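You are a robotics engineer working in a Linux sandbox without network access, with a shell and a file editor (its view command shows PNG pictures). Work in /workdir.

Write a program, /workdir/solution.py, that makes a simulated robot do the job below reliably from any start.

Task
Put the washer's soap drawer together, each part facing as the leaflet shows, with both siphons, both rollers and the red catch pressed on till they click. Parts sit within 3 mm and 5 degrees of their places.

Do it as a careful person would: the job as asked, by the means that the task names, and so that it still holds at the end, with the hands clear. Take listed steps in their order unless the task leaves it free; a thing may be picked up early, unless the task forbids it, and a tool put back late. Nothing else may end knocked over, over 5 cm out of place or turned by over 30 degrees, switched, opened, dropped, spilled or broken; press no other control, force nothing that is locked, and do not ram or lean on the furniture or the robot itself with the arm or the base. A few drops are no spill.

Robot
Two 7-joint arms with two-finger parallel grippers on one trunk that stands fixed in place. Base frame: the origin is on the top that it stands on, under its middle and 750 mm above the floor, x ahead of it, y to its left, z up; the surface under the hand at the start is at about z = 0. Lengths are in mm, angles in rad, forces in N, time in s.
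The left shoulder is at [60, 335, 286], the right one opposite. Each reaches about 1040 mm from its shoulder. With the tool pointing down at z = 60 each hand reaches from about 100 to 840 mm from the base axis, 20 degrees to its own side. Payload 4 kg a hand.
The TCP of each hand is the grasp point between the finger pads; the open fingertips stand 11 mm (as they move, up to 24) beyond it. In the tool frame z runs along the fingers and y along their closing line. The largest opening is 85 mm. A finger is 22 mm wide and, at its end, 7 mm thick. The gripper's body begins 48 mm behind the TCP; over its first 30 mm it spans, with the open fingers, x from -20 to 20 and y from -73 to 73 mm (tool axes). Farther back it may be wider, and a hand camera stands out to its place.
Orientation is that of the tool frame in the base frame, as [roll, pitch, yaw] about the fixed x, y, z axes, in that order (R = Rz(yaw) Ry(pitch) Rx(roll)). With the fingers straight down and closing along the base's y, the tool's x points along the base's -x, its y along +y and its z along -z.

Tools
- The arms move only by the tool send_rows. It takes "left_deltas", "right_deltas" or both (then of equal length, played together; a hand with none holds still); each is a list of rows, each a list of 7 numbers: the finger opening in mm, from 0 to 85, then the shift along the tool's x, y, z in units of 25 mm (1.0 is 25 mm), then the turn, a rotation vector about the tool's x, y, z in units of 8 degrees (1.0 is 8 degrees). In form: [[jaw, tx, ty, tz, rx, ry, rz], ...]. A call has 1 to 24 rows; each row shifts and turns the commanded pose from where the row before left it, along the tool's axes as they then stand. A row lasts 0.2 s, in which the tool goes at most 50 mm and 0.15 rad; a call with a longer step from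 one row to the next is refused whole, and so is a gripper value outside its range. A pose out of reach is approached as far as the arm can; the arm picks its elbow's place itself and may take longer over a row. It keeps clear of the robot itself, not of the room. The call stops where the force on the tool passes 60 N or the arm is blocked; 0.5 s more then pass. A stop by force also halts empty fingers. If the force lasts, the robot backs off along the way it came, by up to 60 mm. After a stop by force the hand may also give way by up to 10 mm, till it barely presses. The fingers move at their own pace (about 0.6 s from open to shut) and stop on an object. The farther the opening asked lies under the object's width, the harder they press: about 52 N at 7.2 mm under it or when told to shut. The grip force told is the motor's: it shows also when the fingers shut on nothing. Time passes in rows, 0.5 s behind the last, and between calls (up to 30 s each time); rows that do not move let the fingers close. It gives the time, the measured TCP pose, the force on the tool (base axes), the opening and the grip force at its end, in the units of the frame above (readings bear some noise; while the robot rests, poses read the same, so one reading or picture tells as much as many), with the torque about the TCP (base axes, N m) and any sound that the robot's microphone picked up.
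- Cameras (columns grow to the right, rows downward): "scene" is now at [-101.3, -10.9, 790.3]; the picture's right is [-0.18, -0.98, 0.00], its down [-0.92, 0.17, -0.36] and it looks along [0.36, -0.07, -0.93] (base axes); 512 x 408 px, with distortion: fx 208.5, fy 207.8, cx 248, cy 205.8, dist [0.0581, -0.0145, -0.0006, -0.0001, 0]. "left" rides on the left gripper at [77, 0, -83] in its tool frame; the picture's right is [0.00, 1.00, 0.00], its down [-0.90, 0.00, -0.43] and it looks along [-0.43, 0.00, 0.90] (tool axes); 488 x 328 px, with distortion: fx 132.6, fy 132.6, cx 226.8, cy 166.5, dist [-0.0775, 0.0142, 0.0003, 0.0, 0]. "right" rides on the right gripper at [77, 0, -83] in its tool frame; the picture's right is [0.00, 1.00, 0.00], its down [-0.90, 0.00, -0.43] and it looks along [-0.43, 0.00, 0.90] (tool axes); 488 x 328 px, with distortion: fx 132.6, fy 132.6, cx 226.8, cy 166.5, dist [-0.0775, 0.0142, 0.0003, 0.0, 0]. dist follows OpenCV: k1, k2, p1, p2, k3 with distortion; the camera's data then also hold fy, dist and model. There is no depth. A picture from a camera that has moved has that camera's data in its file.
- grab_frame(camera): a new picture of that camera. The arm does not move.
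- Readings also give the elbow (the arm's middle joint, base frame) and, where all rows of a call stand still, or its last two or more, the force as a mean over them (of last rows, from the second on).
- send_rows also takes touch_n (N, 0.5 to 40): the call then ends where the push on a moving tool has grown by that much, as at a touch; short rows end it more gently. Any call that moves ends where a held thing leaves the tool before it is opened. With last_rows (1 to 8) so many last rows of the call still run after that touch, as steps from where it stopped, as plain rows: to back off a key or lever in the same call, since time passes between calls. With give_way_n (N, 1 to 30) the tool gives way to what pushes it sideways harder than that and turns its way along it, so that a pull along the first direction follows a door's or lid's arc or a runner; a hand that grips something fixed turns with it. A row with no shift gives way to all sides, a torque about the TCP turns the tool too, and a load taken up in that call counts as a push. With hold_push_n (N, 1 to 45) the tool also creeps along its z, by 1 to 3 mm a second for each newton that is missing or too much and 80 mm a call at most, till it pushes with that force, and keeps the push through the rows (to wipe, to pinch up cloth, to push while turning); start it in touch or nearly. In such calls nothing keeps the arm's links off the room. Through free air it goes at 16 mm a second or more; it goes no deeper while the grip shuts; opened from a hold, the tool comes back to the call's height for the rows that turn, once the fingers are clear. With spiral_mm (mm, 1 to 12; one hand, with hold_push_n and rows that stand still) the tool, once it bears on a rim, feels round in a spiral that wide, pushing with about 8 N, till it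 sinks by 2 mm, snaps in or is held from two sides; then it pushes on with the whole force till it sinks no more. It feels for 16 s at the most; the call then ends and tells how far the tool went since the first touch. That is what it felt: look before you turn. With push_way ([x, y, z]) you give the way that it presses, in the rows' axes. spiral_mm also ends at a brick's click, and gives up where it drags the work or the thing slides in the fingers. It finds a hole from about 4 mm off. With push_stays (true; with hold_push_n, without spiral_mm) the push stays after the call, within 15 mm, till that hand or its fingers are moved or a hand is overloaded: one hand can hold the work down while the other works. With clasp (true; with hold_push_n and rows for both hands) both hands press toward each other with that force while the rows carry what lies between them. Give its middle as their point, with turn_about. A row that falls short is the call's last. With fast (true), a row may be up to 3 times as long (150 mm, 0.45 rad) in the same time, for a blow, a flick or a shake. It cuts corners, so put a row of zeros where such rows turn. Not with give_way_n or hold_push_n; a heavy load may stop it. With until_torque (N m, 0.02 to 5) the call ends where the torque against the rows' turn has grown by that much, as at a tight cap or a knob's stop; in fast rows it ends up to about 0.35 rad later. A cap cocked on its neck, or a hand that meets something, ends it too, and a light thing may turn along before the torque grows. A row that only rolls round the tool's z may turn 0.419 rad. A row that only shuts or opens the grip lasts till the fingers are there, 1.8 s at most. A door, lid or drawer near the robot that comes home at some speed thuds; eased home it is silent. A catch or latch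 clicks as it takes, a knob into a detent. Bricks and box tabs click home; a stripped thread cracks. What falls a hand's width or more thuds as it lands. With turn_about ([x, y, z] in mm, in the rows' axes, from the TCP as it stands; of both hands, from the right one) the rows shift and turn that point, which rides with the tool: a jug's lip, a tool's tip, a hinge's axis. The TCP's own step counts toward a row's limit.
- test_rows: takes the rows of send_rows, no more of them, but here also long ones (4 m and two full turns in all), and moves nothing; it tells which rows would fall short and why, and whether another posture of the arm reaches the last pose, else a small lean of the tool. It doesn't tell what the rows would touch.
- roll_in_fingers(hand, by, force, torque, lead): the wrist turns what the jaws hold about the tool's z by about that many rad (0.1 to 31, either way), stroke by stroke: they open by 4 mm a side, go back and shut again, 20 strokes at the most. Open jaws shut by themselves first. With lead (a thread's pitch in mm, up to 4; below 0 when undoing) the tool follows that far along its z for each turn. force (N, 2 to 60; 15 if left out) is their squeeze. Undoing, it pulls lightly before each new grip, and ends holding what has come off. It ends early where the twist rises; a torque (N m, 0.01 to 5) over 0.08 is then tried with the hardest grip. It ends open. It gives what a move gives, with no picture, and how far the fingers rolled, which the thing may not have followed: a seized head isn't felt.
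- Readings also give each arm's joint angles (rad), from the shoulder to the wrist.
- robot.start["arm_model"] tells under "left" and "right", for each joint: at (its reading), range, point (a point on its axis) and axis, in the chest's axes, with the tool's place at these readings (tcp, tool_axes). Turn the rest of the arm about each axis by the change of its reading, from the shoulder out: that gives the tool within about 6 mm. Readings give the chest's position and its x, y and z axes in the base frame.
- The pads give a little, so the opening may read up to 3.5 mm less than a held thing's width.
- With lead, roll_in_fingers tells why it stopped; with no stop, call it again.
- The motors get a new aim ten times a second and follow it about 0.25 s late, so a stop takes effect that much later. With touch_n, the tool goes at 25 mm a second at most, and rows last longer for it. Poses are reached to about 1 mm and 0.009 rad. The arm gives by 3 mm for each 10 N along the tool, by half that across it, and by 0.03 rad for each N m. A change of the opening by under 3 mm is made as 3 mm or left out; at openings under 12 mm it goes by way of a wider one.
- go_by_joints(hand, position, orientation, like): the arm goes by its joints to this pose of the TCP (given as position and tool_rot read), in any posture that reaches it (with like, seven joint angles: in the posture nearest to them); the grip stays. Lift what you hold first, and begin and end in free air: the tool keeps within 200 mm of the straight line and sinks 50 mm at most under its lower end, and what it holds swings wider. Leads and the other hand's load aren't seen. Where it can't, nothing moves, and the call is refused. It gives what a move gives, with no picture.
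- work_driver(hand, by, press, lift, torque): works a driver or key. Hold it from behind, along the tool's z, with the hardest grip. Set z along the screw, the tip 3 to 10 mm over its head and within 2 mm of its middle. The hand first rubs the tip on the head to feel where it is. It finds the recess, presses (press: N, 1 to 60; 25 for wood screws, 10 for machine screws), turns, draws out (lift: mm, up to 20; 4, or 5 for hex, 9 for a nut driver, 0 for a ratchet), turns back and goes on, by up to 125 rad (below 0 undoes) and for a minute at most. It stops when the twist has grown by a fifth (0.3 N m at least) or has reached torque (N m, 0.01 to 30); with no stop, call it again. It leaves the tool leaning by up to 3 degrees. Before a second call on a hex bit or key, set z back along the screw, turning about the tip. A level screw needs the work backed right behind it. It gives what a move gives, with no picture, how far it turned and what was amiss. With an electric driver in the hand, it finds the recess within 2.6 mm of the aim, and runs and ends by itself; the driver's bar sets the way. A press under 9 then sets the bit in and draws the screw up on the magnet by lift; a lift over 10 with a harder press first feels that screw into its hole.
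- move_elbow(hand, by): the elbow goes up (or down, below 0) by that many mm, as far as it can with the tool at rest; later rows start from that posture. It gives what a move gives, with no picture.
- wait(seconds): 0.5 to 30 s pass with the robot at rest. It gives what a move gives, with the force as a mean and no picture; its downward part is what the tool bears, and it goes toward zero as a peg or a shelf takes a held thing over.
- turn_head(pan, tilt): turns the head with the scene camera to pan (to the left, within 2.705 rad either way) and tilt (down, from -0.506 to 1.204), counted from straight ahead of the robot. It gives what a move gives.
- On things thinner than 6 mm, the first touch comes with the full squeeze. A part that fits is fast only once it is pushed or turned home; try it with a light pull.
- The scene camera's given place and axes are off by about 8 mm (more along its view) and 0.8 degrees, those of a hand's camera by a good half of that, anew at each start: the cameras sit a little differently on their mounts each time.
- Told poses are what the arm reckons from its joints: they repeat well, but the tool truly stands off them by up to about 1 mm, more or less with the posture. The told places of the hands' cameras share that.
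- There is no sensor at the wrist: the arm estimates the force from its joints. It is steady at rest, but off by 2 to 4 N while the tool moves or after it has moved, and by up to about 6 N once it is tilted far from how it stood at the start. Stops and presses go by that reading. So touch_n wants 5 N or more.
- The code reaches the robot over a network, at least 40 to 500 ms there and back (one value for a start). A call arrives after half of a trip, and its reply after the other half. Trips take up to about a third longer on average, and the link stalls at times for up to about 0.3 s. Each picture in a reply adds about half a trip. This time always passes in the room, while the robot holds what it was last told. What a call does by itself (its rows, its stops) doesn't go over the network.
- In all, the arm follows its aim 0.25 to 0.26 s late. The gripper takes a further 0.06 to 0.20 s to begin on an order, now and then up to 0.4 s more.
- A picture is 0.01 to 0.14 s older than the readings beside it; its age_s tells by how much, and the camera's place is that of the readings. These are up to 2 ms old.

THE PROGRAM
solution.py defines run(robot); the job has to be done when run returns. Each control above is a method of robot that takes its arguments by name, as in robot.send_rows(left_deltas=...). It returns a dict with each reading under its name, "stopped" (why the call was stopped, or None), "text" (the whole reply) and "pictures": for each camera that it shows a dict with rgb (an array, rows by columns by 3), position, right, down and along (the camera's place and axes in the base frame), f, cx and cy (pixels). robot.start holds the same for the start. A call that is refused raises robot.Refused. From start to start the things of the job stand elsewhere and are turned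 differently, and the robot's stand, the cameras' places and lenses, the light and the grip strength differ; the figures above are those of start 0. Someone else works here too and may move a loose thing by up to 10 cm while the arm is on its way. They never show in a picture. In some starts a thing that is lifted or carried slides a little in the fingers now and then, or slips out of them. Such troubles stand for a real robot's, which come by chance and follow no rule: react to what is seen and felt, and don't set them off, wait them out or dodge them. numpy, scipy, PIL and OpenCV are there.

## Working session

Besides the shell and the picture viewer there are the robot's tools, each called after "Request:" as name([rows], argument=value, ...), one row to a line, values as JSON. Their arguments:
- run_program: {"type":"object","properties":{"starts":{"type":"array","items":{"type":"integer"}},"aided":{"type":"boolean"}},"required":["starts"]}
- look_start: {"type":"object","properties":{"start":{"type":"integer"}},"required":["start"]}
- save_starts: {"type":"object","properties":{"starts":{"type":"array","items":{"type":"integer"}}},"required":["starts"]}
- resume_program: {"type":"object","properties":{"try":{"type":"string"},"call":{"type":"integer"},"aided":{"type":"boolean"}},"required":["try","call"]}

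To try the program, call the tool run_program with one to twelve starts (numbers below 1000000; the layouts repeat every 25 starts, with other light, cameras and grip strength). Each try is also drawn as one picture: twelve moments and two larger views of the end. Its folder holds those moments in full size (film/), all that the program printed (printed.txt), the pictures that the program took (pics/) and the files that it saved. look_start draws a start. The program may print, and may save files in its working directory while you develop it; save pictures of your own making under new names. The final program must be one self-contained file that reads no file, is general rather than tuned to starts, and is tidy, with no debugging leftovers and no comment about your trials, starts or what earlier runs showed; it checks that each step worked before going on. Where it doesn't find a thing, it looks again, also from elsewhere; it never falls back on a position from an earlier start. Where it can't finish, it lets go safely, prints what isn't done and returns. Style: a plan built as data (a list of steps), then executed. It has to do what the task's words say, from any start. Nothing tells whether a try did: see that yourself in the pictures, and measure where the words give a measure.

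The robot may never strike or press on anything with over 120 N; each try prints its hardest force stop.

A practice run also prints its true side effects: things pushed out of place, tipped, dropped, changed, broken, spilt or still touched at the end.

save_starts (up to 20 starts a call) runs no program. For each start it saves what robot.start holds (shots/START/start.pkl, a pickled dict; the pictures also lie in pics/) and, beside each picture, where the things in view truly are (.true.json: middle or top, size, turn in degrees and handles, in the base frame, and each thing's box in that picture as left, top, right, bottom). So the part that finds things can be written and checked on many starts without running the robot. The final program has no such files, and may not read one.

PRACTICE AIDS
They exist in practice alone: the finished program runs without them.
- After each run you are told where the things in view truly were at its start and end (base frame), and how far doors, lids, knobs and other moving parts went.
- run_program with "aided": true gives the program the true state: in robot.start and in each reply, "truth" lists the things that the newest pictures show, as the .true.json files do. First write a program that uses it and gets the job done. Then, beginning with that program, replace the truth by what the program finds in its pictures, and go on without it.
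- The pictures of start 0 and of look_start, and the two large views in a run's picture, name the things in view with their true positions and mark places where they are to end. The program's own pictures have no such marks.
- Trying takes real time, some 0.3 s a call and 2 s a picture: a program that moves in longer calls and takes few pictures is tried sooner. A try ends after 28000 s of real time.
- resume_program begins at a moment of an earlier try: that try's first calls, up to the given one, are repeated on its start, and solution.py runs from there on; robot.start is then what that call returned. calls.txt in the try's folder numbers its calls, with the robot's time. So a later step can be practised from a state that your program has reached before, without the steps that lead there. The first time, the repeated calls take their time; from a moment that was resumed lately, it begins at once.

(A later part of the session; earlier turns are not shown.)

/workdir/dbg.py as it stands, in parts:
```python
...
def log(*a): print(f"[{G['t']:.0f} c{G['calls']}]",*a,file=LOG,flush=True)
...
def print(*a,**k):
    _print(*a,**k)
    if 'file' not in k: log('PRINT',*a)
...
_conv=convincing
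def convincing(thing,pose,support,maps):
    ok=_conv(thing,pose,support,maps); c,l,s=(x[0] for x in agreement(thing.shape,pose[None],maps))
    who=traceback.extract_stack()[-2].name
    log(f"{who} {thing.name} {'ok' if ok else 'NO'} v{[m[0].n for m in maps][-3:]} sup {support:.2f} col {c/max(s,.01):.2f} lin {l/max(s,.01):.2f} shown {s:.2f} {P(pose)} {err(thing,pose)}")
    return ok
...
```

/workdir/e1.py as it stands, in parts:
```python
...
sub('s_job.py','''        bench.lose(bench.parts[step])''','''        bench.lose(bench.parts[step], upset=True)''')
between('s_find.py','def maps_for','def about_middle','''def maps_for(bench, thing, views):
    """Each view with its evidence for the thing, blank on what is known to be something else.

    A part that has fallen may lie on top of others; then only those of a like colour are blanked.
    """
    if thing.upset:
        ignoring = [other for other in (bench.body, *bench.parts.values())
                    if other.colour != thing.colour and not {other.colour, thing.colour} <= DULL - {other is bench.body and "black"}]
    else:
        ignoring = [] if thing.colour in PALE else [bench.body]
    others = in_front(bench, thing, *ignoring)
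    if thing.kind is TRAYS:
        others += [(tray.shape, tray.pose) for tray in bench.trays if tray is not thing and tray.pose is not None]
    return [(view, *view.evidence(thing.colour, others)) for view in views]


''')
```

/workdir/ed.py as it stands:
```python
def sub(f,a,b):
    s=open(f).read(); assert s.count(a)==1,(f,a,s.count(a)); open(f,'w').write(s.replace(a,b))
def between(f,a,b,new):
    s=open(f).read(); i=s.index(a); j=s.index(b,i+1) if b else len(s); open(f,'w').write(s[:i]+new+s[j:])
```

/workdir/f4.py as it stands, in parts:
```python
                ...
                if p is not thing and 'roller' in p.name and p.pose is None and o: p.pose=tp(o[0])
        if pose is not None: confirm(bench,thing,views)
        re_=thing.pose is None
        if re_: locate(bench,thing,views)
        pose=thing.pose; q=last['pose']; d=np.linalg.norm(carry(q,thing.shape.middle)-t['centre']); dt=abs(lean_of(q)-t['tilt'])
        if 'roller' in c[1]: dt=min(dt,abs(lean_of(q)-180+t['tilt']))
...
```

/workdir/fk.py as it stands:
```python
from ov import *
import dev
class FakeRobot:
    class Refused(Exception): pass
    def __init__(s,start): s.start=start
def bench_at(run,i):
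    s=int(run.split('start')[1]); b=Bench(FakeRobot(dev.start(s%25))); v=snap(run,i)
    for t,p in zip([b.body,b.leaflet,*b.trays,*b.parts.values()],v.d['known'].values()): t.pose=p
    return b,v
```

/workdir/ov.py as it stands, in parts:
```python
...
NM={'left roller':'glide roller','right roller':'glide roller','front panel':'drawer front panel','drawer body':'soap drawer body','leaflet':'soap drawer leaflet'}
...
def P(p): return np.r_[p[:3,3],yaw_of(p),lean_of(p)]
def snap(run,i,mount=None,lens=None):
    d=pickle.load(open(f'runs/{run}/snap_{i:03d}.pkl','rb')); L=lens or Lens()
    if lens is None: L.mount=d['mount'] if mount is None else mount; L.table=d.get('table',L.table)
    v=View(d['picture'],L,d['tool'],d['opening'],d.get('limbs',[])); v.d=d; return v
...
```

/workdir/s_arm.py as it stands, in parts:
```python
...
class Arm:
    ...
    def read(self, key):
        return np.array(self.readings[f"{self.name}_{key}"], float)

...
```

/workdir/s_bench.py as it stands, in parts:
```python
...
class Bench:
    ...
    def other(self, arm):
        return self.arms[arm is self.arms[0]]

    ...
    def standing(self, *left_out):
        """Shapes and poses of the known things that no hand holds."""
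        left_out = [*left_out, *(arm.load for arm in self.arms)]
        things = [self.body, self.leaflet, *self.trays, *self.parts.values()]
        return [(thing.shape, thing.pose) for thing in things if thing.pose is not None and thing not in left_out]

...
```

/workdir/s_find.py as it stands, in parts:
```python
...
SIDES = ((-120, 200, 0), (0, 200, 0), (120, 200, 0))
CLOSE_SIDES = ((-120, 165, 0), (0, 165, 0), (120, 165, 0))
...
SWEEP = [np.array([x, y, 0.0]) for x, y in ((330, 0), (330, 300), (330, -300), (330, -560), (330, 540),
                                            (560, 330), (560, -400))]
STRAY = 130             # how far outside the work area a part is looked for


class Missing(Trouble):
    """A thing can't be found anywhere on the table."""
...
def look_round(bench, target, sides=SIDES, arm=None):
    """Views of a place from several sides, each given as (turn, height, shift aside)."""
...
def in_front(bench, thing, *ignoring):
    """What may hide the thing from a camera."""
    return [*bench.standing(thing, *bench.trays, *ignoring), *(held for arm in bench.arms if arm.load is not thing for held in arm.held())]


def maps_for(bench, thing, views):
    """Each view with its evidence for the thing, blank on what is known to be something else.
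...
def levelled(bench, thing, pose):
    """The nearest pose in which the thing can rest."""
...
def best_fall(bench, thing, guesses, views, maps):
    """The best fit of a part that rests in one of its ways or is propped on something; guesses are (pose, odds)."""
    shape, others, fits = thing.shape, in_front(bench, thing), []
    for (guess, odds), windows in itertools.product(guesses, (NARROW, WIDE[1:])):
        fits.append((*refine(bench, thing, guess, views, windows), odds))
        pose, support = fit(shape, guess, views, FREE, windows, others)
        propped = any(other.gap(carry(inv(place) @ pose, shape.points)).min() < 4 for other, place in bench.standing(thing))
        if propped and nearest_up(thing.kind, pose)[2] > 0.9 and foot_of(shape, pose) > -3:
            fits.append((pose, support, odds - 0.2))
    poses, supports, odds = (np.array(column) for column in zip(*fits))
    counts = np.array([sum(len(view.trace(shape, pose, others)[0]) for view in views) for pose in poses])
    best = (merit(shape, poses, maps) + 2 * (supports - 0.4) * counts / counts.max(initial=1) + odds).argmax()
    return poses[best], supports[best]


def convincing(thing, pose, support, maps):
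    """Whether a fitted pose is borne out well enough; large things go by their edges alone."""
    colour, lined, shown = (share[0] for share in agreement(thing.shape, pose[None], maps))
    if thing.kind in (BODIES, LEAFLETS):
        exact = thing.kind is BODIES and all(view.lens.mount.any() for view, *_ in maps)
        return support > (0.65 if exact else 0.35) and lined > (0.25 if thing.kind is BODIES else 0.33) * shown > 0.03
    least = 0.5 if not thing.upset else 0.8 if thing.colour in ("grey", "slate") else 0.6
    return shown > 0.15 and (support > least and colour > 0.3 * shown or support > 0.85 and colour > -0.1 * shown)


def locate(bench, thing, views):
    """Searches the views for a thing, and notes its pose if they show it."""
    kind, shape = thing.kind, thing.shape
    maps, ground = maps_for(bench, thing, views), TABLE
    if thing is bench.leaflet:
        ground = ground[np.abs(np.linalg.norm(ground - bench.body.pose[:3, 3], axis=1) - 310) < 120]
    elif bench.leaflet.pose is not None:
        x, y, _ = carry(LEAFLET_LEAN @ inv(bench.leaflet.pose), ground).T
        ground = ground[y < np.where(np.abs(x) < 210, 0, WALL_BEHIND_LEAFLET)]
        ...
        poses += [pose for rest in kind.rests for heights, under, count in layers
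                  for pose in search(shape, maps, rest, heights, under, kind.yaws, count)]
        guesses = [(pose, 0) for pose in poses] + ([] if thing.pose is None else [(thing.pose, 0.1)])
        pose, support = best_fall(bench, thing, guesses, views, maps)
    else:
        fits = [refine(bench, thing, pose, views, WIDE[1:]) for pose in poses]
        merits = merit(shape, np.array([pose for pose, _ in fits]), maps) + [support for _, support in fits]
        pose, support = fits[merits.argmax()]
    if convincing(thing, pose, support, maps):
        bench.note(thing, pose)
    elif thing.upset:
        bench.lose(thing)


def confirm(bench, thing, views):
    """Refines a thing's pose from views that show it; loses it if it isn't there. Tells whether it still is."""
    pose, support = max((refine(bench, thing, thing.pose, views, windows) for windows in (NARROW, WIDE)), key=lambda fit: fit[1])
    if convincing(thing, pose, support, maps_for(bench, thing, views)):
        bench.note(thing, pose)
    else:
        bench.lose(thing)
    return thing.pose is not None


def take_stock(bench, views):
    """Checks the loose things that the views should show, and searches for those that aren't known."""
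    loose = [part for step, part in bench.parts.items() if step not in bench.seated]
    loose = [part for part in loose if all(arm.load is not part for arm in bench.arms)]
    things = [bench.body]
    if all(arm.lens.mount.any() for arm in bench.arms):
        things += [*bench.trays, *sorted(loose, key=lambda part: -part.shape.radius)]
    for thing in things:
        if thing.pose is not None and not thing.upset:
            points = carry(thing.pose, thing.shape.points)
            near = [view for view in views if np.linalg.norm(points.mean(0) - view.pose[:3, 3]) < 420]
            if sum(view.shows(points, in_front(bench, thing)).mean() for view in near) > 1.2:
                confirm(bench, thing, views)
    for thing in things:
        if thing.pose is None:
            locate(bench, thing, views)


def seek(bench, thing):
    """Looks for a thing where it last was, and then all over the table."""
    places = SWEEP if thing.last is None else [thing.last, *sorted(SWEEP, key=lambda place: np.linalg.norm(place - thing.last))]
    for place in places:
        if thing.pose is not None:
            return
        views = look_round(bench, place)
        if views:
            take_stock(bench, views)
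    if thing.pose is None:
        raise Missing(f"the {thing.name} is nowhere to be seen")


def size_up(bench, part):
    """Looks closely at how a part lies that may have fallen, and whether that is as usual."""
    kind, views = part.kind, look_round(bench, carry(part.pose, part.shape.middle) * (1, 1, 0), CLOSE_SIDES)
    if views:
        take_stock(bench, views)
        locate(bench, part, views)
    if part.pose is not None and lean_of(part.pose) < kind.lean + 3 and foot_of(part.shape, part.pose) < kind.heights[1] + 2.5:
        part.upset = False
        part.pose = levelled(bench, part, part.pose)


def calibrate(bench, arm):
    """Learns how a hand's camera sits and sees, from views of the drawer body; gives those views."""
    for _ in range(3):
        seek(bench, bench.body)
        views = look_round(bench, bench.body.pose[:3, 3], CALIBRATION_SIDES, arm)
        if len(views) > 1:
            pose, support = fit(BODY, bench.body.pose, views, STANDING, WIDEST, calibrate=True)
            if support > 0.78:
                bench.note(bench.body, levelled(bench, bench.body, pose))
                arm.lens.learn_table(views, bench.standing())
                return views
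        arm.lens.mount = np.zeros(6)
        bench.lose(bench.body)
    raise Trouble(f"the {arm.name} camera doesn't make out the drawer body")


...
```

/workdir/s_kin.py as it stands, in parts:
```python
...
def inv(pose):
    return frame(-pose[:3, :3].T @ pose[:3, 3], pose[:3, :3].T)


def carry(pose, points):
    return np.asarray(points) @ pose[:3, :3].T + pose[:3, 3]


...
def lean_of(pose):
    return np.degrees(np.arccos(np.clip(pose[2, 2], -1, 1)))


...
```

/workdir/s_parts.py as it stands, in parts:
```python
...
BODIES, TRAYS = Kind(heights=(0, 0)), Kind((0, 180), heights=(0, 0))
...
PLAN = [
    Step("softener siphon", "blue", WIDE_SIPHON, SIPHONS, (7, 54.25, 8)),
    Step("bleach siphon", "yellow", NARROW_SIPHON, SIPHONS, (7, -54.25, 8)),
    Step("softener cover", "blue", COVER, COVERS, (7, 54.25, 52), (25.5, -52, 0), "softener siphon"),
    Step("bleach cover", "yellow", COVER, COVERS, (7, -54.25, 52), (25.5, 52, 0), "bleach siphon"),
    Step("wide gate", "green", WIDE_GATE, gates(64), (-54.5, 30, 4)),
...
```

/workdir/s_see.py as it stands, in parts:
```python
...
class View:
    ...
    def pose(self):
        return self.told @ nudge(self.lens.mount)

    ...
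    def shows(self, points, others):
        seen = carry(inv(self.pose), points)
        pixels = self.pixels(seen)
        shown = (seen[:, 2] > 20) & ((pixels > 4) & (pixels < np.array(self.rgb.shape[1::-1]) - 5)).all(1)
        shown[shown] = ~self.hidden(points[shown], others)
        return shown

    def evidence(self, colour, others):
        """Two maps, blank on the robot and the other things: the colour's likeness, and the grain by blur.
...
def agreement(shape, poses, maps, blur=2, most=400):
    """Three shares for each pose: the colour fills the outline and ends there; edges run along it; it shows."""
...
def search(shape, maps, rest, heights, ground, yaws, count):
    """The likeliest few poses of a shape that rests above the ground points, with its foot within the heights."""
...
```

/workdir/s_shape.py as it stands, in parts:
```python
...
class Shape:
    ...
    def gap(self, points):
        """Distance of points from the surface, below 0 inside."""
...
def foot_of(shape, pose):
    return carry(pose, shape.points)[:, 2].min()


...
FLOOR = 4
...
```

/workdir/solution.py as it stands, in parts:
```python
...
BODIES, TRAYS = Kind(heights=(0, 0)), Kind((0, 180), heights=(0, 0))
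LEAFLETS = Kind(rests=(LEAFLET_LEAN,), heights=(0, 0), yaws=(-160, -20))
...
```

```bash
cd /workdir; python - <<'EOF'
s=open('e1.py').read()
s=s[:s.index("between('s_find.py','def maps_for'")]
exec(s)
between('s_find.py','def maps_for','def about_middle','''def maps_for(bench, thing, views):
    """Each view with its evidence for the thing, blank on what is known to be something else.

    A part that has fallen may lie on top of others; then only those of a like colour are blanked.
    """
    ignoring = [] if thing.colour in ("grey", "slate", "paper") else [bench.body]
    if thing.upset:
        ignoring += [part for part in bench.parts.values()
                     if part.colour != thing.colour and not {part.colour, thing.colour} <= {"grey", "slate", "black"}]
    others = in_front(bench, thing, *ignoring)
    if thing.kind is TRAYS:
        others += [(tray.shape, tray.pose) for tray in bench.trays if tray is not thing and tray.pose is not None]
    return [(view, *view.evidence(thing.colour, others)) for view in views]


def as_usual(thing, pose):
    """Whether a thing in this pose stands about as it usually does."""
    return lean_of(pose) < thing.kind.lean + 8 and foot_of(thing.shape, pose) < thing.kind.heights[1] + 4


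''')
sub('s_find.py','''        propped = any(other.gap(carry(inv(place) @ pose, shape.points)).min() < 4 for other, place in bench.standing(thing))
''','''        points = carry(pose, shape.points)
        points = points[points[:, 2] > FLOOR + 4]
        propped = any(other.gap(carry(inv(place), points)).min(initial=99) < 4 for other, place in bench.standing(thing))
''')
sub('s_find.py','''    least = 0.5 if not thing.upset else 0.8 if thing.colour in ("grey", "slate") else 0.6
''','''    least = 0.5 if not thing.upset or as_usual(thing, pose) else 0.75 if thing.colour in ("grey", "slate") else 0.6
''')
between('s_find.py','def take_stock','def calibrate','''def take_stock(bench, views):
    """Checks the loose things that the views should show, and searches for those that aren't known."""
    loose = [part for step, part in bench.parts.items()
             if step not in bench.seated and not part.upset and all(arm.load is not part for arm in bench.arms)]
    things = [bench.body]
    if all(arm.lens.mount.any() for arm in bench.arms):
        things += [*bench.trays, *sorted(loose, key=lambda part: -part.shape.radius)]
    for thing in things:
        if thing.pose is not None:
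            points = carry(thing.pose, thing.shape.points)
            near = [view for view in views if np.linalg.norm(points.mean(0) - view.pose[:3, 3]) < 420]
            if sum(view.shows(points, in_front(bench, thing)).mean() for view in near) > 1.2:
                confirm(bench, thing, views)
    for thing in things:
        if thing.pose is None:
            locate(bench, thing, views)


def look_for(bench, thing, place, sides=SIDES):
    """Looks at one place for a thing, as long as there is hope of finding it."""
    thing.looks += 1
    if thing.looks > MOST_LOOKS:
        raise Missing(f"the {thing.name} can't be made out")
    views = look_round(bench, place, sides)
    if views:
        take_stock(bench, views)
        if thing.upset:
            locate(bench, thing, views)


def seek(bench, thing):
    """Looks for a thing where it last was and all over the table; then, for a part, once more as one that has fallen."""
    places = SWEEP if thing.last is None else [thing.last, *sorted(SWEEP, key=lambda place: np.linalg.norm(place - thing.last))]
    for _ in range(2):
        for place in places:
            if thing.pose is None:
                look_for(bench, thing, place)
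        if thing.pose is not None:
            return
        thing.upset = bool(thing.kind.pinches)
    raise Missing(f"the {thing.name} is nowhere to be seen")


def size_up(bench, part):
    """Looks closely at how a part lies that may have fallen, and whether that is as usual."""
    look_for(bench, part, carry(part.pose, part.shape.middle) * (1, 1, 0), CLOSE_SIDES)
    if part.pose is not None and as_usual(part, part.pose):
        part.upset = False
        part.pose = levelled(bench, part, part.pose)


''')
sub('s_find.py','''STRAY = 130             # how far outside the work area a part is looked for
''','''STRAY = 130             # how far outside the work area a part is looked for
MOST_LOOKS = 30         # for any one thing
''')
EOF
cat fell.py; cat dev.py | head -30
```

```text
"""cases of fallen parts from the drop data"""
from fk import *
import re
def cases():
    out=[]
    for d in sorted(glob.glob('runs/024_*')):
        for l in open(d+'/log.txt'):
            m=re.match(r'FELL (.*) v (\d+) (\d+) (\d+) \[(.*?)\] tilt (\d+)',l)
            if m: out.append((d[5:],m[1],int(m[2]),int(m[3]),int(m[4]),np.array(eval(m[5])),int(m[6])))
    return out
def setup(c,which):
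    run,name,a,b,e,centre,tilt=c
    ids=range(a,b-1) if which=='far' else range(b,e)
    if not len(ids): return None
    bench,v=bench_at(run,ids[0]); views=[snap(run,i) for i in ids]
    for w in views: w.lens=views[0].lens
    step=[s for s in PLAN if s.name==name][0]; part=bench.parts[step]
    ts=[t for t in views[-1].d['truth'] if NM.get(name,name) in t['name']]
    t=min(ts,key=lambda t:np.linalg.norm(t['centre']-centre)) if ts else dict(centre=centre,tilt=tilt)
    return bench,step,part,views,t
if __name__=='__main__':
    cs=cases(); print(len(cs))
    ims=[]
    for c in cs:
        if 'siphon' in c[1]:
            b,s,p,views,t=setup(c,'near')
            ims.append(np.vstack([draw(v,s=3,crop=around(v,t['centre'],24),txt=f"{c[0][9:]} t{t['tilt']}" if k==0 else '') for k,v in enumerate((views*3)[:3])]))
    cv2.imwrite('o.png',np.hstack(ims))
import json,pickle,numpy as np
def truths(s):
    T=[];seen=set()
    for c in ('scene','left','right'):
        try: d=json.load(open(f'shots/{s}/pics/000_{c}.true.json'))
        except FileNotFoundError: continue
        for t in d['things']:
            k=(t['name'],tuple(t.get('centre',[])))
            if k in seen or 'yaw' not in t: continue
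            seen.add(k); T.append(t)
    return T
def start(s): return pickle.load(open(f'shots/{s}/start.pkl','rb'))
```

```bash
cd /workdir; cat > f8.py <<'EOF'
from fk import *
import ov,sys
last={}
_c=ov.convincing
def conv(thing,pose,support,maps):
    ok=_c(thing,pose,support,maps); c,l,s=(x[0] for x in agreement(thing.shape,pose[None],maps)); last.update(pose=pose,s=support,c=c/max(s,.01),l=l/max(s,.01),ok=ok,sh=s); return ok
ov.convincing=conv
run=sys.argv[1]; name=sys.argv[2]
for i in map(int,sys.argv[3:]):
    bench,v=bench_at(run,i); views=[snap(run,i+k) for k in range(3)]
    for w in views: w.lens=views[0].lens
    step=[s for s in PLAN if s.name==name][0]; part=bench.parts[step]; part.pose=None; part.upset=True
    t0=time.time(); locate(bench,part,views)
    ts=[t for w in views for t in w.d['truth'] if NM.get(name,name) in t['name']]
    print(i,last['ok'],P(last['pose']),f"s{last['s']:.2f} c{last['c']:.2f} l{last['l']:.2f} sh{last['sh']:.2f}",(ts[0]['centre'],ts[0]['yaw'],ts[0]['tilt']) if ts else None,f"{time.time()-t0:.0f}s",flush=True)
EOF
export OMP_NUM_THREADS=1; (python f8.py 025_start0 "narrow gate" 96 99 102 105 108 111 114 117 123 126 147 > a.txt 2>&1 &) ; python f8.py 025_start11 "narrow gate" 99 102 105 108 111 114 117 120 123 126; sleep 8; cat a.txt
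```

```text
99 False [463.31  32.31   2.   -15.88  90.  ] s0.58 c1.00 l0.42 sh0.90 ([455.0, 4.0, 25.0], 164.0, 52) 4s
102 False [463.2   34.69   2.     1.14  90.  ] s0.53 c1.01 l0.35 sh0.79 ([455.0, 4.0, 25.0], 164.0, 52) 4s
105 False [ 341.63 -276.92    0.    -15.34    0.  ] s0.55 c-0.42 l0.53 sh1.00 ([455.0, 4.0, 25.0], 164.0, 52) 4s
108 False [465.32  35.63   2.    -4.1   90.  ] s0.46 c0.97 l0.42 sh0.86 ([455.0, 4.0, 25.0], 164.0, 52) 4s
111 False [463.67  30.53   2.   -16.24  90.  ] s0.63 c1.09 l0.65 sh0.50 ([455.0, 4.0, 25.0], 164.0, 52) 3s
114 False [ 615.03 -296.41    0.    178.3     0.  ] s0.33 c0.70 l0.12 sh0.90 ([455.0, 4.0, 25.0], 164.0, 52) 4s
117 False [391.12 326.4    6.    96.89  90.  ] s0.57 c-0.31 l0.50 sh0.55 ([455.0, 4.0, 25.0], 164.0, 52) 4s
120 False [465.4   30.68   2.44  -5.34  76.16] s0.73 c1.06 l0.46 sh0.54 ([455.0, 4.0, 25.0], 164.0, 52) 4s
123 False [462.92  32.42   2.   -15.13  90.  ] s0.60 c0.89 l0.24 sh0.84 ([455.0, 4.0, 25.0], 164.0, 52) 4s
126 False [463.26  32.3    2.   -14.84  90.  ] s0.61 c0.90 l0.31 sh0.86 ([455.0, 4.0, 25.0], 164.0, 52) 4s
96 True [435.18 276.2    4.    79.04   0.  ] s0.64 c1.18 l0.36 sh1.00 ([435.0, 276.0, 42.0], -100.0, 0) 3s
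99 True [ 436.    276.13    4.   -100.78    0.  ] s0.65 c1.14 l0.31 sh1.00 ([435.0, 276.0, 42.0], -100.0, 0) 3s
102 True [434.74 276.35   4.   -98.7    0.  ] s0.68 c0.97 l0.19 sh1.00 ([435.0, 276.0, 42.0], -100.0, 0) 3s
105 True [434.96 276.24   4.    78.42   0.  ] s0.64 c1.20 l0.51 sh0.67 ([435.0, 276.0, 42.0], -100.0, 0) 3s
108 True [436.46 267.89   4.    83.53   0.  ] s0.60 c0.79 l0.54 sh0.47 ([435.0, 276.0, 42.0], -100.0, 0) 3s
111 True [ 437.88  283.4     4.   -100.65    0.  ] s0.71 c0.98 l0.25 sh0.50 ([435.0, 276.0, 42.0], -100.0, 0) 4s
114 True [ 423.53 -696.75    0.    -70.56    0.  ] s0.84 c0.55 l0.51 sh0.56 ([435.0, 276.0, 42.0], -100.0, 0) 4s
117 False [ 206.15 -368.79    4.   -102.01    0.  ] s0.64 c-0.39 l0.66 sh0.93 ([435.0, 276.0, 42.0], -100.0, 0) 4s
123 True [ 422.53 -691.92    0.    -73.07    0.  ] s0.70 c0.49 l0.53 sh0.53 ([435.0, 276.0, 42.0], -100.0, 0) 4s
126 True [ 251.81 -669.86    0.     94.16    0.  ] s0.65 c0.42 l0.46 sh0.69 ([435.0, 276.0, 42.0], -100.0, 0) 4s
147 False [ 201.09 -375.76    0.   -100.52    0.  ] s0.67 c-0.28 l0.63 sh0.99 ([435.0, 276.0, 42.0], -100.0, 0) 4s
```

```bash
cd /workdir; python - <<'EOF'
import re,glob,collections
import numpy as np
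D=collections.defaultdict(list)
for f in glob.glob('runs/02[1-5]*/log.txt'):
    for l in open(f):
        m=re.search(r'\] (locate|confirm) (.*?) (ok|NO) v.*sup ([\d.]+) col ([-\d.]+) lin ([-\d.]+) shown ([\d.]+) \[.*?\] err \[(.*?)\] tilt (\d+)',l)
        if m and int(m[9])<3 and '025_start0' not in f:
            e=np.array(m[8].split(),float); good=np.linalg.norm(e[:2])<12
            D[m[2],m[1],good].append((float(m[4]),float(m[5]),float(m[7]),m[3]=='ok'))
for k in sorted(D):
    if k[1]!='locate' : continue
    a=np.array(D[k]); ok=a[:,3]>0
    print(k,len(a),'ok',ok.sum(),'sup',np.percentile(a[ok,0],(0,10,50,100)).round(2) if ok.any() else '','col',np.percentile(a[ok,1],(0,10,50,100)).round(2) if ok.any() else '')
EOF
```

```text
('bleach cover', 'locate', np.True_) 18 ok 18 sup [0.86 0.9  0.92 0.95] col [0.93 1.11 1.16 1.32]
('bleach siphon', 'locate', np.True_) 26 ok 26 sup [0.81 0.86 0.92 0.99] col [0.6  1.01 1.11 1.19]
('drawer body', 'locate', np.True_) 26 ok 26 sup [0.39 0.61 0.77 0.92] col [-0.26  0.34  1.17  1.37]
('front panel', 'locate', np.True_) 26 ok 26 sup [0.85 0.87 0.92 0.95] col [1.15 1.17 1.29 1.42]
('leaflet', 'locate', np.False_) 1 ok 1 sup [0.59 0.59 0.59 0.59] col [0.73 0.73 0.73 0.73]
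('leaflet', 'locate', np.True_) 49 ok 49 sup [0.43 0.57 0.74 0.88] col [-0.71  0.37  0.97  1.18]
('left roller', 'locate', np.True_) 29 ok 29 sup [0.9  0.92 0.97 1.  ] col [0.76 1.   1.22 1.34]
('narrow gate', 'locate', np.False_) 1 ok 1 sup [0.5 0.5 0.5 0.5] col [0.43 0.43 0.43 0.43]
('narrow gate', 'locate', np.True_) 25 ok 25 sup [0.51 0.61 0.69 0.86] col [0.62 0.68 0.83 1.11]
('release catch', 'locate', np.True_) 26 ok 26 sup [0.69 0.79 0.82 0.93] col [0.75 0.92 0.98 1.05]
('right roller', 'locate', np.True_) 28 ok 28 sup [0.9  0.91 0.97 1.  ] col [0.91 1.01 1.13 1.33]
('softener cover', 'locate', np.False_) 1 ok 1 sup [0.87 0.87 0.87 0.87] col [1. 1. 1. 1.]
('softener cover', 'locate', np.True_) 23 ok 23 sup [0.82 0.86 0.9  0.98] col [0.83 1.   1.15 1.29]
('softener siphon', 'locate', np.True_) 26 ok 26 sup [0.85 0.88 0.95 0.99] col [0.64 0.8  0.96 1.13]
('tray', 'locate', np.False_) 1 ok 0 sup  col 
('tray', 'locate', np.True_) 58 ok 53 sup [0.51 0.53 0.58 0.69] col [1.   1.1  1.3  1.48]
('wide gate', 'locate', np.True_) 29 ok 29 sup [0.63 0.65 0.73 0.99] col [0.79 0.95 1.   1.13]
```

```bash
cd /workdir; python - <<'EOF'
from ed import *
sub('s_find.py','def convincing(thing, pose, support, maps):','def convincing(thing, pose, support, maps, least_colour):')
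sub('s_find.py','support > least and colour > 0.3 * shown or','support > least and colour > least_colour * shown or')
sub('s_find.py','    if convincing(thing, pose, support, maps):','    if convincing(thing, pose, support, maps, 0.56):')
sub('s_find.py','if convincing(thing, pose, support, maps_for(bench, thing, views)):','if convincing(thing, pose, support, maps_for(bench, thing, views), 0.3):')
sub('dbg.py','''def convincing(thing,pose,support,maps):
    ok=_conv(thing,pose,support,maps);''','''def convincing(thing,pose,support,maps,lc):
    ok=_conv(thing,pose,support,maps,lc);''')
for f in ('f4.py','f8.py'):
    sub(f,'def conv(thing,pose,support,maps):\n    ok=_c(thing,pose,support,maps);','def conv(thing,pose,support,maps,lc):\n    ok=_c(thing,pose,support,maps,lc);')
sub('f4.py','''        if pose is not None: confirm(bench,thing,views)
        re_=thing.pose is None
        if re_: locate(bench,thing,views)
''','''        re_=True; locate(bench,thing,views)
''')
EOF
export OMP_NUM_THREADS=1; (python f4.py 0 > a.txt 2>&1 &) ; timeout 560 python f4.py 1 > b.txt 2>&1; sleep 10; cat a.txt b.txt | sort -k2,3 | cut -c1-130
```

```text
 1 bleach cover   t  0 z 10 | L ok d  1.0 dt   0 s0.98 c 1.10 l0.76 | L ok d  1.0 dt   0 s0.97 c 1.16 l0.80 12s 
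 5 bleach cover   t  5 z 21 | L ok d  1.7 dt   1 s0.98 c 1.19 l0.75 | L ok d  1.4 dt   0 s0.98 c 1.27 l0.81 15s 
11 bleach cover   t  0 z 10 | L ok d  0.5 dt   0 s0.96 c 1.07 l0.73 | L ok d  0.5 dt   0 s0.94 c 1.09 l0.79 13s 
12 bleach cover   t  0 z 10 | L ok d  0.5 dt   0 s0.96 c 1.14 l0.76 | L ok d  0.7 dt   0 s0.96 c 1.13 l0.81 13s 
 1 bleach siphon  t 90 z 10 | L ok d  1.4 dt   0 s0.97 c 0.85 l0.53 | L ok d  0.9 dt   0 s0.92 c 0.85 l0.64 11s 
 5 bleach siphon  t  0 z 24 | L ok d  0.8 dt   0 s0.96 c 1.06 l0.53 | L ok d  0.7 dt   0 s0.97 c 0.99 l0.56 12s 
 6 bleach siphon  t 90 z 10 | L ok d  0.6 dt   0 s0.94 c 0.89 l0.48 | L ok d  0.8 dt   0 s0.88 c 0.89 l0.57 13s 
11 bleach siphon  t  0 z 24 | L ok d  0.7 dt   0 s0.95 c 1.08 l0.56 | L ok d  0.8 dt   0 s1.00 c 1.08 l0.58 10s 
12 bleach siphon  t 90 z 10 | L ok d  1.2 dt   0 s0.90 c 0.78 l0.62 | L ok d  1.2 dt   0 s0.90 c 0.77 l0.67 12s 
 0 front panel    t 90 z 78 | L NO d  1.8 dt   1 s0.75 c 1.03 l0.78 | L NO d621.8 dt  90 s0.42 c 0.78 l0.49 15s <<<
 1 front panel    t  2 z 45 | L ok d  1.2 dt   0 s0.91 c 1.21 l0.69 | L ok d  0.8 dt   0 s0.93 c 1.33 l0.72 15s 
 3 front panel    t  4 z 44 | L ok d  0.6 dt   1 s0.93 c 1.15 l0.67 | L ok d  0.4 dt   1 s0.92 c 1.21 l0.67 18s 
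 6 front panel    t 98 z 24 | L ok d  0.8 dt   0 s0.88 c 1.11 l0.64 | L ok d  1.0 dt   0 s0.93 c 1.10 l0.67 19s 
 8 front panel    t 49 z 38 | L NO d 20.5 dt  41 s0.47 c 1.15 l0.53 9s <<<
11 front panel    t 90 z 60 | L ok d  2.3 dt   1 s0.83 c 1.48 l0.71 | L ok d  1.6 dt   0 s0.99 c 1.45 l0.80 19s 
12 front panel    t 90 z 60 | L NO d577.0 dt  90 s0.49 c 1.02 l0.36 | L NO d480.8 dt   0 s0.33 c 0.45 l0.45 14s <<<
 0 left roller    t  0 z  7 | L ok d  1.3 dt   0 s1.00 c 1.10 l0.53 | L ok d  1.5 dt   0 s0.96 c 0.91 l0.54 7s 
 1 left roller    t  0 z  7 | L ok d  0.7 dt   0 s0.87 c 0.62 l0.28 | L ok d  0.5 dt   0 s0.82 c 0.60 l0.42 7s 
 3 left roller    t  0 z  7 | L ok d  1.1 dt   0 s1.00 c 1.26 l0.57 | L ok d  0.8 dt   0 s0.98 c 1.40 l0.58 9s 
 5 left roller    t 90 z 12 | L ok d128.0 dt   0 s0.65 c 0.64 l0.41 | L ok d 71.3 dt  90 s0.55 c 0.68 l0.22 9s <<<
 6 left roller    t  0 z  7 | L ok d  0.2 dt   0 s1.00 c 0.96 l0.59 | L ok d  0.4 dt   0 s0.99 c 0.94 l0.57 9s 
 8 left roller    t180 z  7 | L NO d133.2 dt  14 s0.44 c 0.88 l0.44 | L ok d  1.1 dt   0 s0.98 c 0.67 l0.34 8s 
11 left roller    t 90 z 12 | L ok d  2.0 dt  67 s0.71 c 0.93 l0.24 | L ok d  0.3 dt   0 s0.92 c 0.93 l0.30 8s 
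12 left roller    t  0 z  7 | L ok d  1.9 dt   0 s0.97 c 1.21 l0.50 | L ok d  1.6 dt   0 s0.97 c 1.40 l0.57 8s 
 0 narrow gate    t 90 z  2 | L ok d  2.0 dt   0 s0.93 c 1.29 l0.49 | L ok d  1.6 dt   0 s0.98 c 1.38 l0.60 7s 
 1 narrow gate    t 90 z  2 | L ok d  1.7 dt   0 s0.96 c 1.33 l0.56 | L ok d  1.5 dt   0 s0.96 c 1.34 l0.60 7s 
 3 narrow gate    t 84 z 18 | L ok d  1.7 dt   1 s0.93 c 1.16 l0.50 | L ok d  1.2 dt   1 s0.97 c 1.24 l0.53 8s 
 5 narrow gate    t 90 z  4 | L ok d  2.4 dt   0 s0.88 c 1.27 l0.55 | L ok d  2.8 dt   0 s0.91 c 1.24 l0.60 8s 
 8 narrow gate    t 98 z  8 | L ok d  1.7 dt   2 s0.96 c 1.24 l0.53 | L ok d  1.5 dt   1 s0.98 c 1.27 l0.59 7s 
11 narrow gate    t 90 z  2 | L ok d  0.4 dt   0 s0.86 c 1.18 l0.50 | L ok d  0.4 dt   0 s0.91 c 1.26 l0.61 7s 
12 narrow gate    t 94 z  5 | L ok d  3.1 dt   4 s0.90 c 1.02 l0.52 | L ok d  3.1 dt   4 s0.95 c 1.09 l0.60 8s <<<
 1 release catch  t 56 z  7 | L ok d  9.4 dt  34 s0.76 c 0.69 l0.45 | L ok d  0.7 dt   0 s0.83 c 0.73 l0.45 16s 
 3 release catch  t 90 z 12 | L ok d  1.4 dt   0 s0.86 c 0.81 l0.30 | L ok d  1.0 dt   0 s0.89 c 0.80 l0.48 19s 
 6 release catch  t 56 z  7 | L ok d  0.7 dt   0 s0.83 c 0.73 l0.48 | L ok d  0.4 dt   0 s0.87 c 0.81 l0.54 19s 
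 8 release catch  t 90 z 12 | L ok d  0.4 dt   0 s0.95 c 0.87 l0.47 | L ok d  0.5 dt   0 s0.90 c 0.77 l0.44 16s 
11 release catch  t 90 z 12 | L ok d  0.5 dt   0 s0.89 c 0.68 l0.29 | L ok d  0.7 dt   0 s0.89 c 0.81 l0.50 18s 
12 release catch  t 90 z 12 | L ok d  2.3 dt   0 s0.82 c 0.77 l0.39 | L ok d  1.5 dt   0 s0.77 c 0.77 l0.42 17s 
 0 right roller   t  0 z  7 | L ok d  1.5 dt   0 s0.94 c 0.87 l0.37 | L ok d  1.4 dt   0 s0.94 c 0.88 l0.54 7s 
 1 right roller   t141 z 13 | L ok d  3.3 dt  16 s0.95 c 1.20 l0.49 | L ok d  6.1 dt  39 s0.91 c 1.04 l0.39 7s <<<
 3 right roller   t  0 z  7 | L ok d  1.5 dt   0 s1.00 c 1.13 l0.56 | L ok d  1.2 dt   0 s0.98 c 0.96 l0.45 9s 
 6 right roller   t  0 z  7 | L ok d  0.8 dt   0 s0.98 c 0.93 l0.41 | L ok d  0.9 dt   0 s0.94 c 0.89 l0.45 9s 
 8 right roller   t 90 z 12 | L ok d  4.9 dt  68 s0.62 c 0.77 l0.32 | L NO d  5.7 dt   0 s0.60 c 0.76 l0.19 8s <<<
11 right roller   t 21 z 15 | L ok d  4.2 dt  21 s0.91 c 1.11 l0.45 | L ok d  0.8 dt   0 s0.97 c 1.33 l0.38 8s 
12 right roller   t  0 z  7 | L ok d  1.8 dt   0 s0.97 c 1.20 l0.57 | L ok d  1.8 dt   0 s0.98 c 1.39 l0.58 8s 
 1 softener cover t 12 z 21 | L ok d  1.2 dt   1 s0.98 c 1.50 l0.74 | L ok d  1.1 dt   0 s0.98 c 1.50 l0.79 12s 
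 5 softener cover t  3 z 24 | L ok d  0.6 dt   0 s0.97 c 1.12 l0.68 | L ok d  1.0 dt   0 s0.97 c 1.11 l0.76 14s 
 6 softener cover t  0 z 10 | L ok d  0.3 dt   0 s0.95 c 1.50 l0.76 | L ok d  0.3 dt   0 s0.94 c 1.50 l0.79 13s 
11 softener cover t140 z 12 | L ok d  0.9 dt   0 s0.85 c 1.40 l0.73 | L ok d  0.4 dt   0 s0.82 c 1.46 l0.80 11s 
12 softener cover t140 z 12 | L ok d  1.1 dt   0 s0.90 c 1.34 l0.67 | L ok d  1.0 dt   0 s0.93 c 1.41 l0.76 13s 
 1 softener sipho t  0 z 24 | L ok d  0.6 dt   0 s0.95 c 0.55 l0.30 | L ok d  1.0 dt   0 s0.90 c 0.53 l0.27 10s 
 5 softener sipho t180 z 24 | L ok d  3.9 dt   4 s0.76 c 0.62 l0.38 | L NO d  1.2 dt   0 s0.76 c 0.31 l0.53 13s <<<
 6 softener sipho t 90 z 14 | L ok d  1.3 dt   0 s0.93 c 0.87 l0.41 | L ok d  0.8 dt   0 s0.89 c 0.91 l0.51 13s 
11 softener sipho t 90 z  9 | L ok d  0.9 dt   0 s0.92 c 1.04 l0.58 | L ok d  0.7 dt   0 s0.95 c 1.12 l0.68 10s 
12 softener sipho t 90 z 10 | L ok d  0.7 dt   0 s0.97 c 1.10 l0.62 | L ok d  0.8 dt   0 s0.99 c 1.18 l0.72 12s 
 0 wide gate      t 90 z  2 | L ok d  0.9 dt   0 s0.93 c 1.33 l0.73 | L ok d  0.8 dt   0 s0.94 c 1.49 l0.79 7s 
 1 wide gate      t 99 z 10 | L ok d  1.5 dt   3 s0.96 c 1.10 l0.70 | L ok d  1.1 dt   1 s0.97 c 1.16 l0.75 7s 
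 3 wide gate      t 90 z 62 | L ok d  2.1 dt   2 s0.96 c 1.38 l0.71 | L ok d  2.0 dt   1 s0.93 c 1.35 l0.78 9s 
 6 wide gate      t 90 z  6 | L ok d  4.0 dt   0 s0.89 c 1.32 l0.73 | L ok d  4.1 dt   0 s0.89 c 1.34 l0.75 9s <<<
 8 wide gate      t 90 z  2 | L ok d  2.0 dt   0 s0.97 c 1.25 l0.69 | L ok d  1.4 dt   0 s0.99 c 1.45 l0.80 8s 
11 wide gate      t  0 z 38 | L ok d  1.0 dt   0 s0.93 c 0.85 l0.61 | L ok d  0.9 dt   0 s0.99 c 0.85 l0.62 7s 
12 wide gate      t 90 z  2 | L ok d  1.1 dt   0 s0.98 c 1.38 l0.72 | L ok d  1.1 dt   0 s0.95 c 1.39 l0.78 8s 
```

```bash
cd /workdir; python - <<'EOF'
from ed import *
between('s_find.py','def convincing','def locate','''def convincing(thing, pose, support, maps, found_anew=False):
    """Whether a fitted pose is borne out well enough; large things go by their edges alone, dull parts need more."""
    colour, lined, shown = (share[0] for share in agreement(thing.shape, pose[None], maps))
    if thing.kind in (BODIES, LEAFLETS):
        exact = thing.kind is BODIES and all(view.lens.mount.any() for view, *_ in maps)
        return support > (0.65 if exact else 0.35) and lined > (0.25 if thing.kind is BODIES else 0.33) * shown > 0.03
    dull = thing.colour in ("grey", "slate")
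    least = 0.5 if not thing.upset or as_usual(thing, pose) else 0.73 if dull else 0.6
    tinted = colour > (0.56 if dull and found_anew else 0.3) * shown
    return shown > 0.15 and (support > least and tinted or support > 0.85 and colour > -0.1 * shown)


''')
sub('s_find.py','    if convincing(thing, pose, support, maps, 0.56):','    if convincing(thing, pose, support, maps, found_anew=True):')
sub('s_find.py','maps_for(bench, thing, views), 0.3):','maps_for(bench, thing, views)):')
sub('dbg.py','''def convincing(thing,pose,support,maps,lc):
    ok=_conv(thing,pose,support,maps,lc);''','''def convincing(thing,pose,support,maps,**k):
    ok=_conv(thing,pose,support,maps,**k);''')
for f in ('f4.py','f8.py'):
    sub(f,'def conv(thing,pose,support,maps,lc):\n    ok=_c(thing,pose,support,maps,lc);','def conv(thing,pose,support,maps,**k):\n    ok=_c(thing,pose,support,maps,**k);')
EOF
sh mk.sh; python -m pyflakes solution.py 2>/dev/null | head; python -c "import solution"; cat mk.sh; cat sm.py
```

```text
cat s_kin.py s_shape.py s_see.py s_parts.py s_arm.py s_bench.py s_find.py s_job.py dbg.py > solution.py
"""sm.py RUN... : per insert one token line; plus all oddities"""
import sys,re,glob
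for pat in sys.argv[1:]:
  for d in sorted(glob.glob(f'runs/{pat}*')):
    try: L=open(d+'/log.txt').read().split('\n')
    except FileNotFoundError: continue
    ins=[];odd=[];last=None
    for l in L:
        if '>> insert' in l: ins.append(''.join(w[0] for w in l.split('insert ')[1].split()[:2])+':')
        if 'spiral' in l and ins:
            m=re.search(r'touch: \[(.*?)\]',l); ins[-1]+='S('+(m.group(1).replace(' ','') if m else '')+')'
        if '>> press' in l: ins[-1]+='P'
        if 'heard' in l and ins: ins[-1]+='*' if 'snap' in l else '!'
        if ('PRINT' in l and 'sim ' not in l and 'PRINT done' not in l and 'TRUTH OK' not in l) or '~~' in l or ' NO ' in l or ('<<<<' in l and ' c0]' not in l) or 'REFUSED' in l or ('stopped' in l and 'TOUCH' not in l and 'sank' not in l) or ('heard' in l and 'snap' not in l):
            k=re.sub(r'[-\d. ]+',' ',l)
            if k not in [o[0] for o in odd]: odd.append([k,l,1])
            else: [o for o in odd if o[0]==k][0][2]+=1
    print(d[5:],' '.join(ins))
    for k,l,n in odd[:12]: print('    ',re.sub(r'\s+',' ',l)[:215],f'x{n}' if n>1 else '')
```

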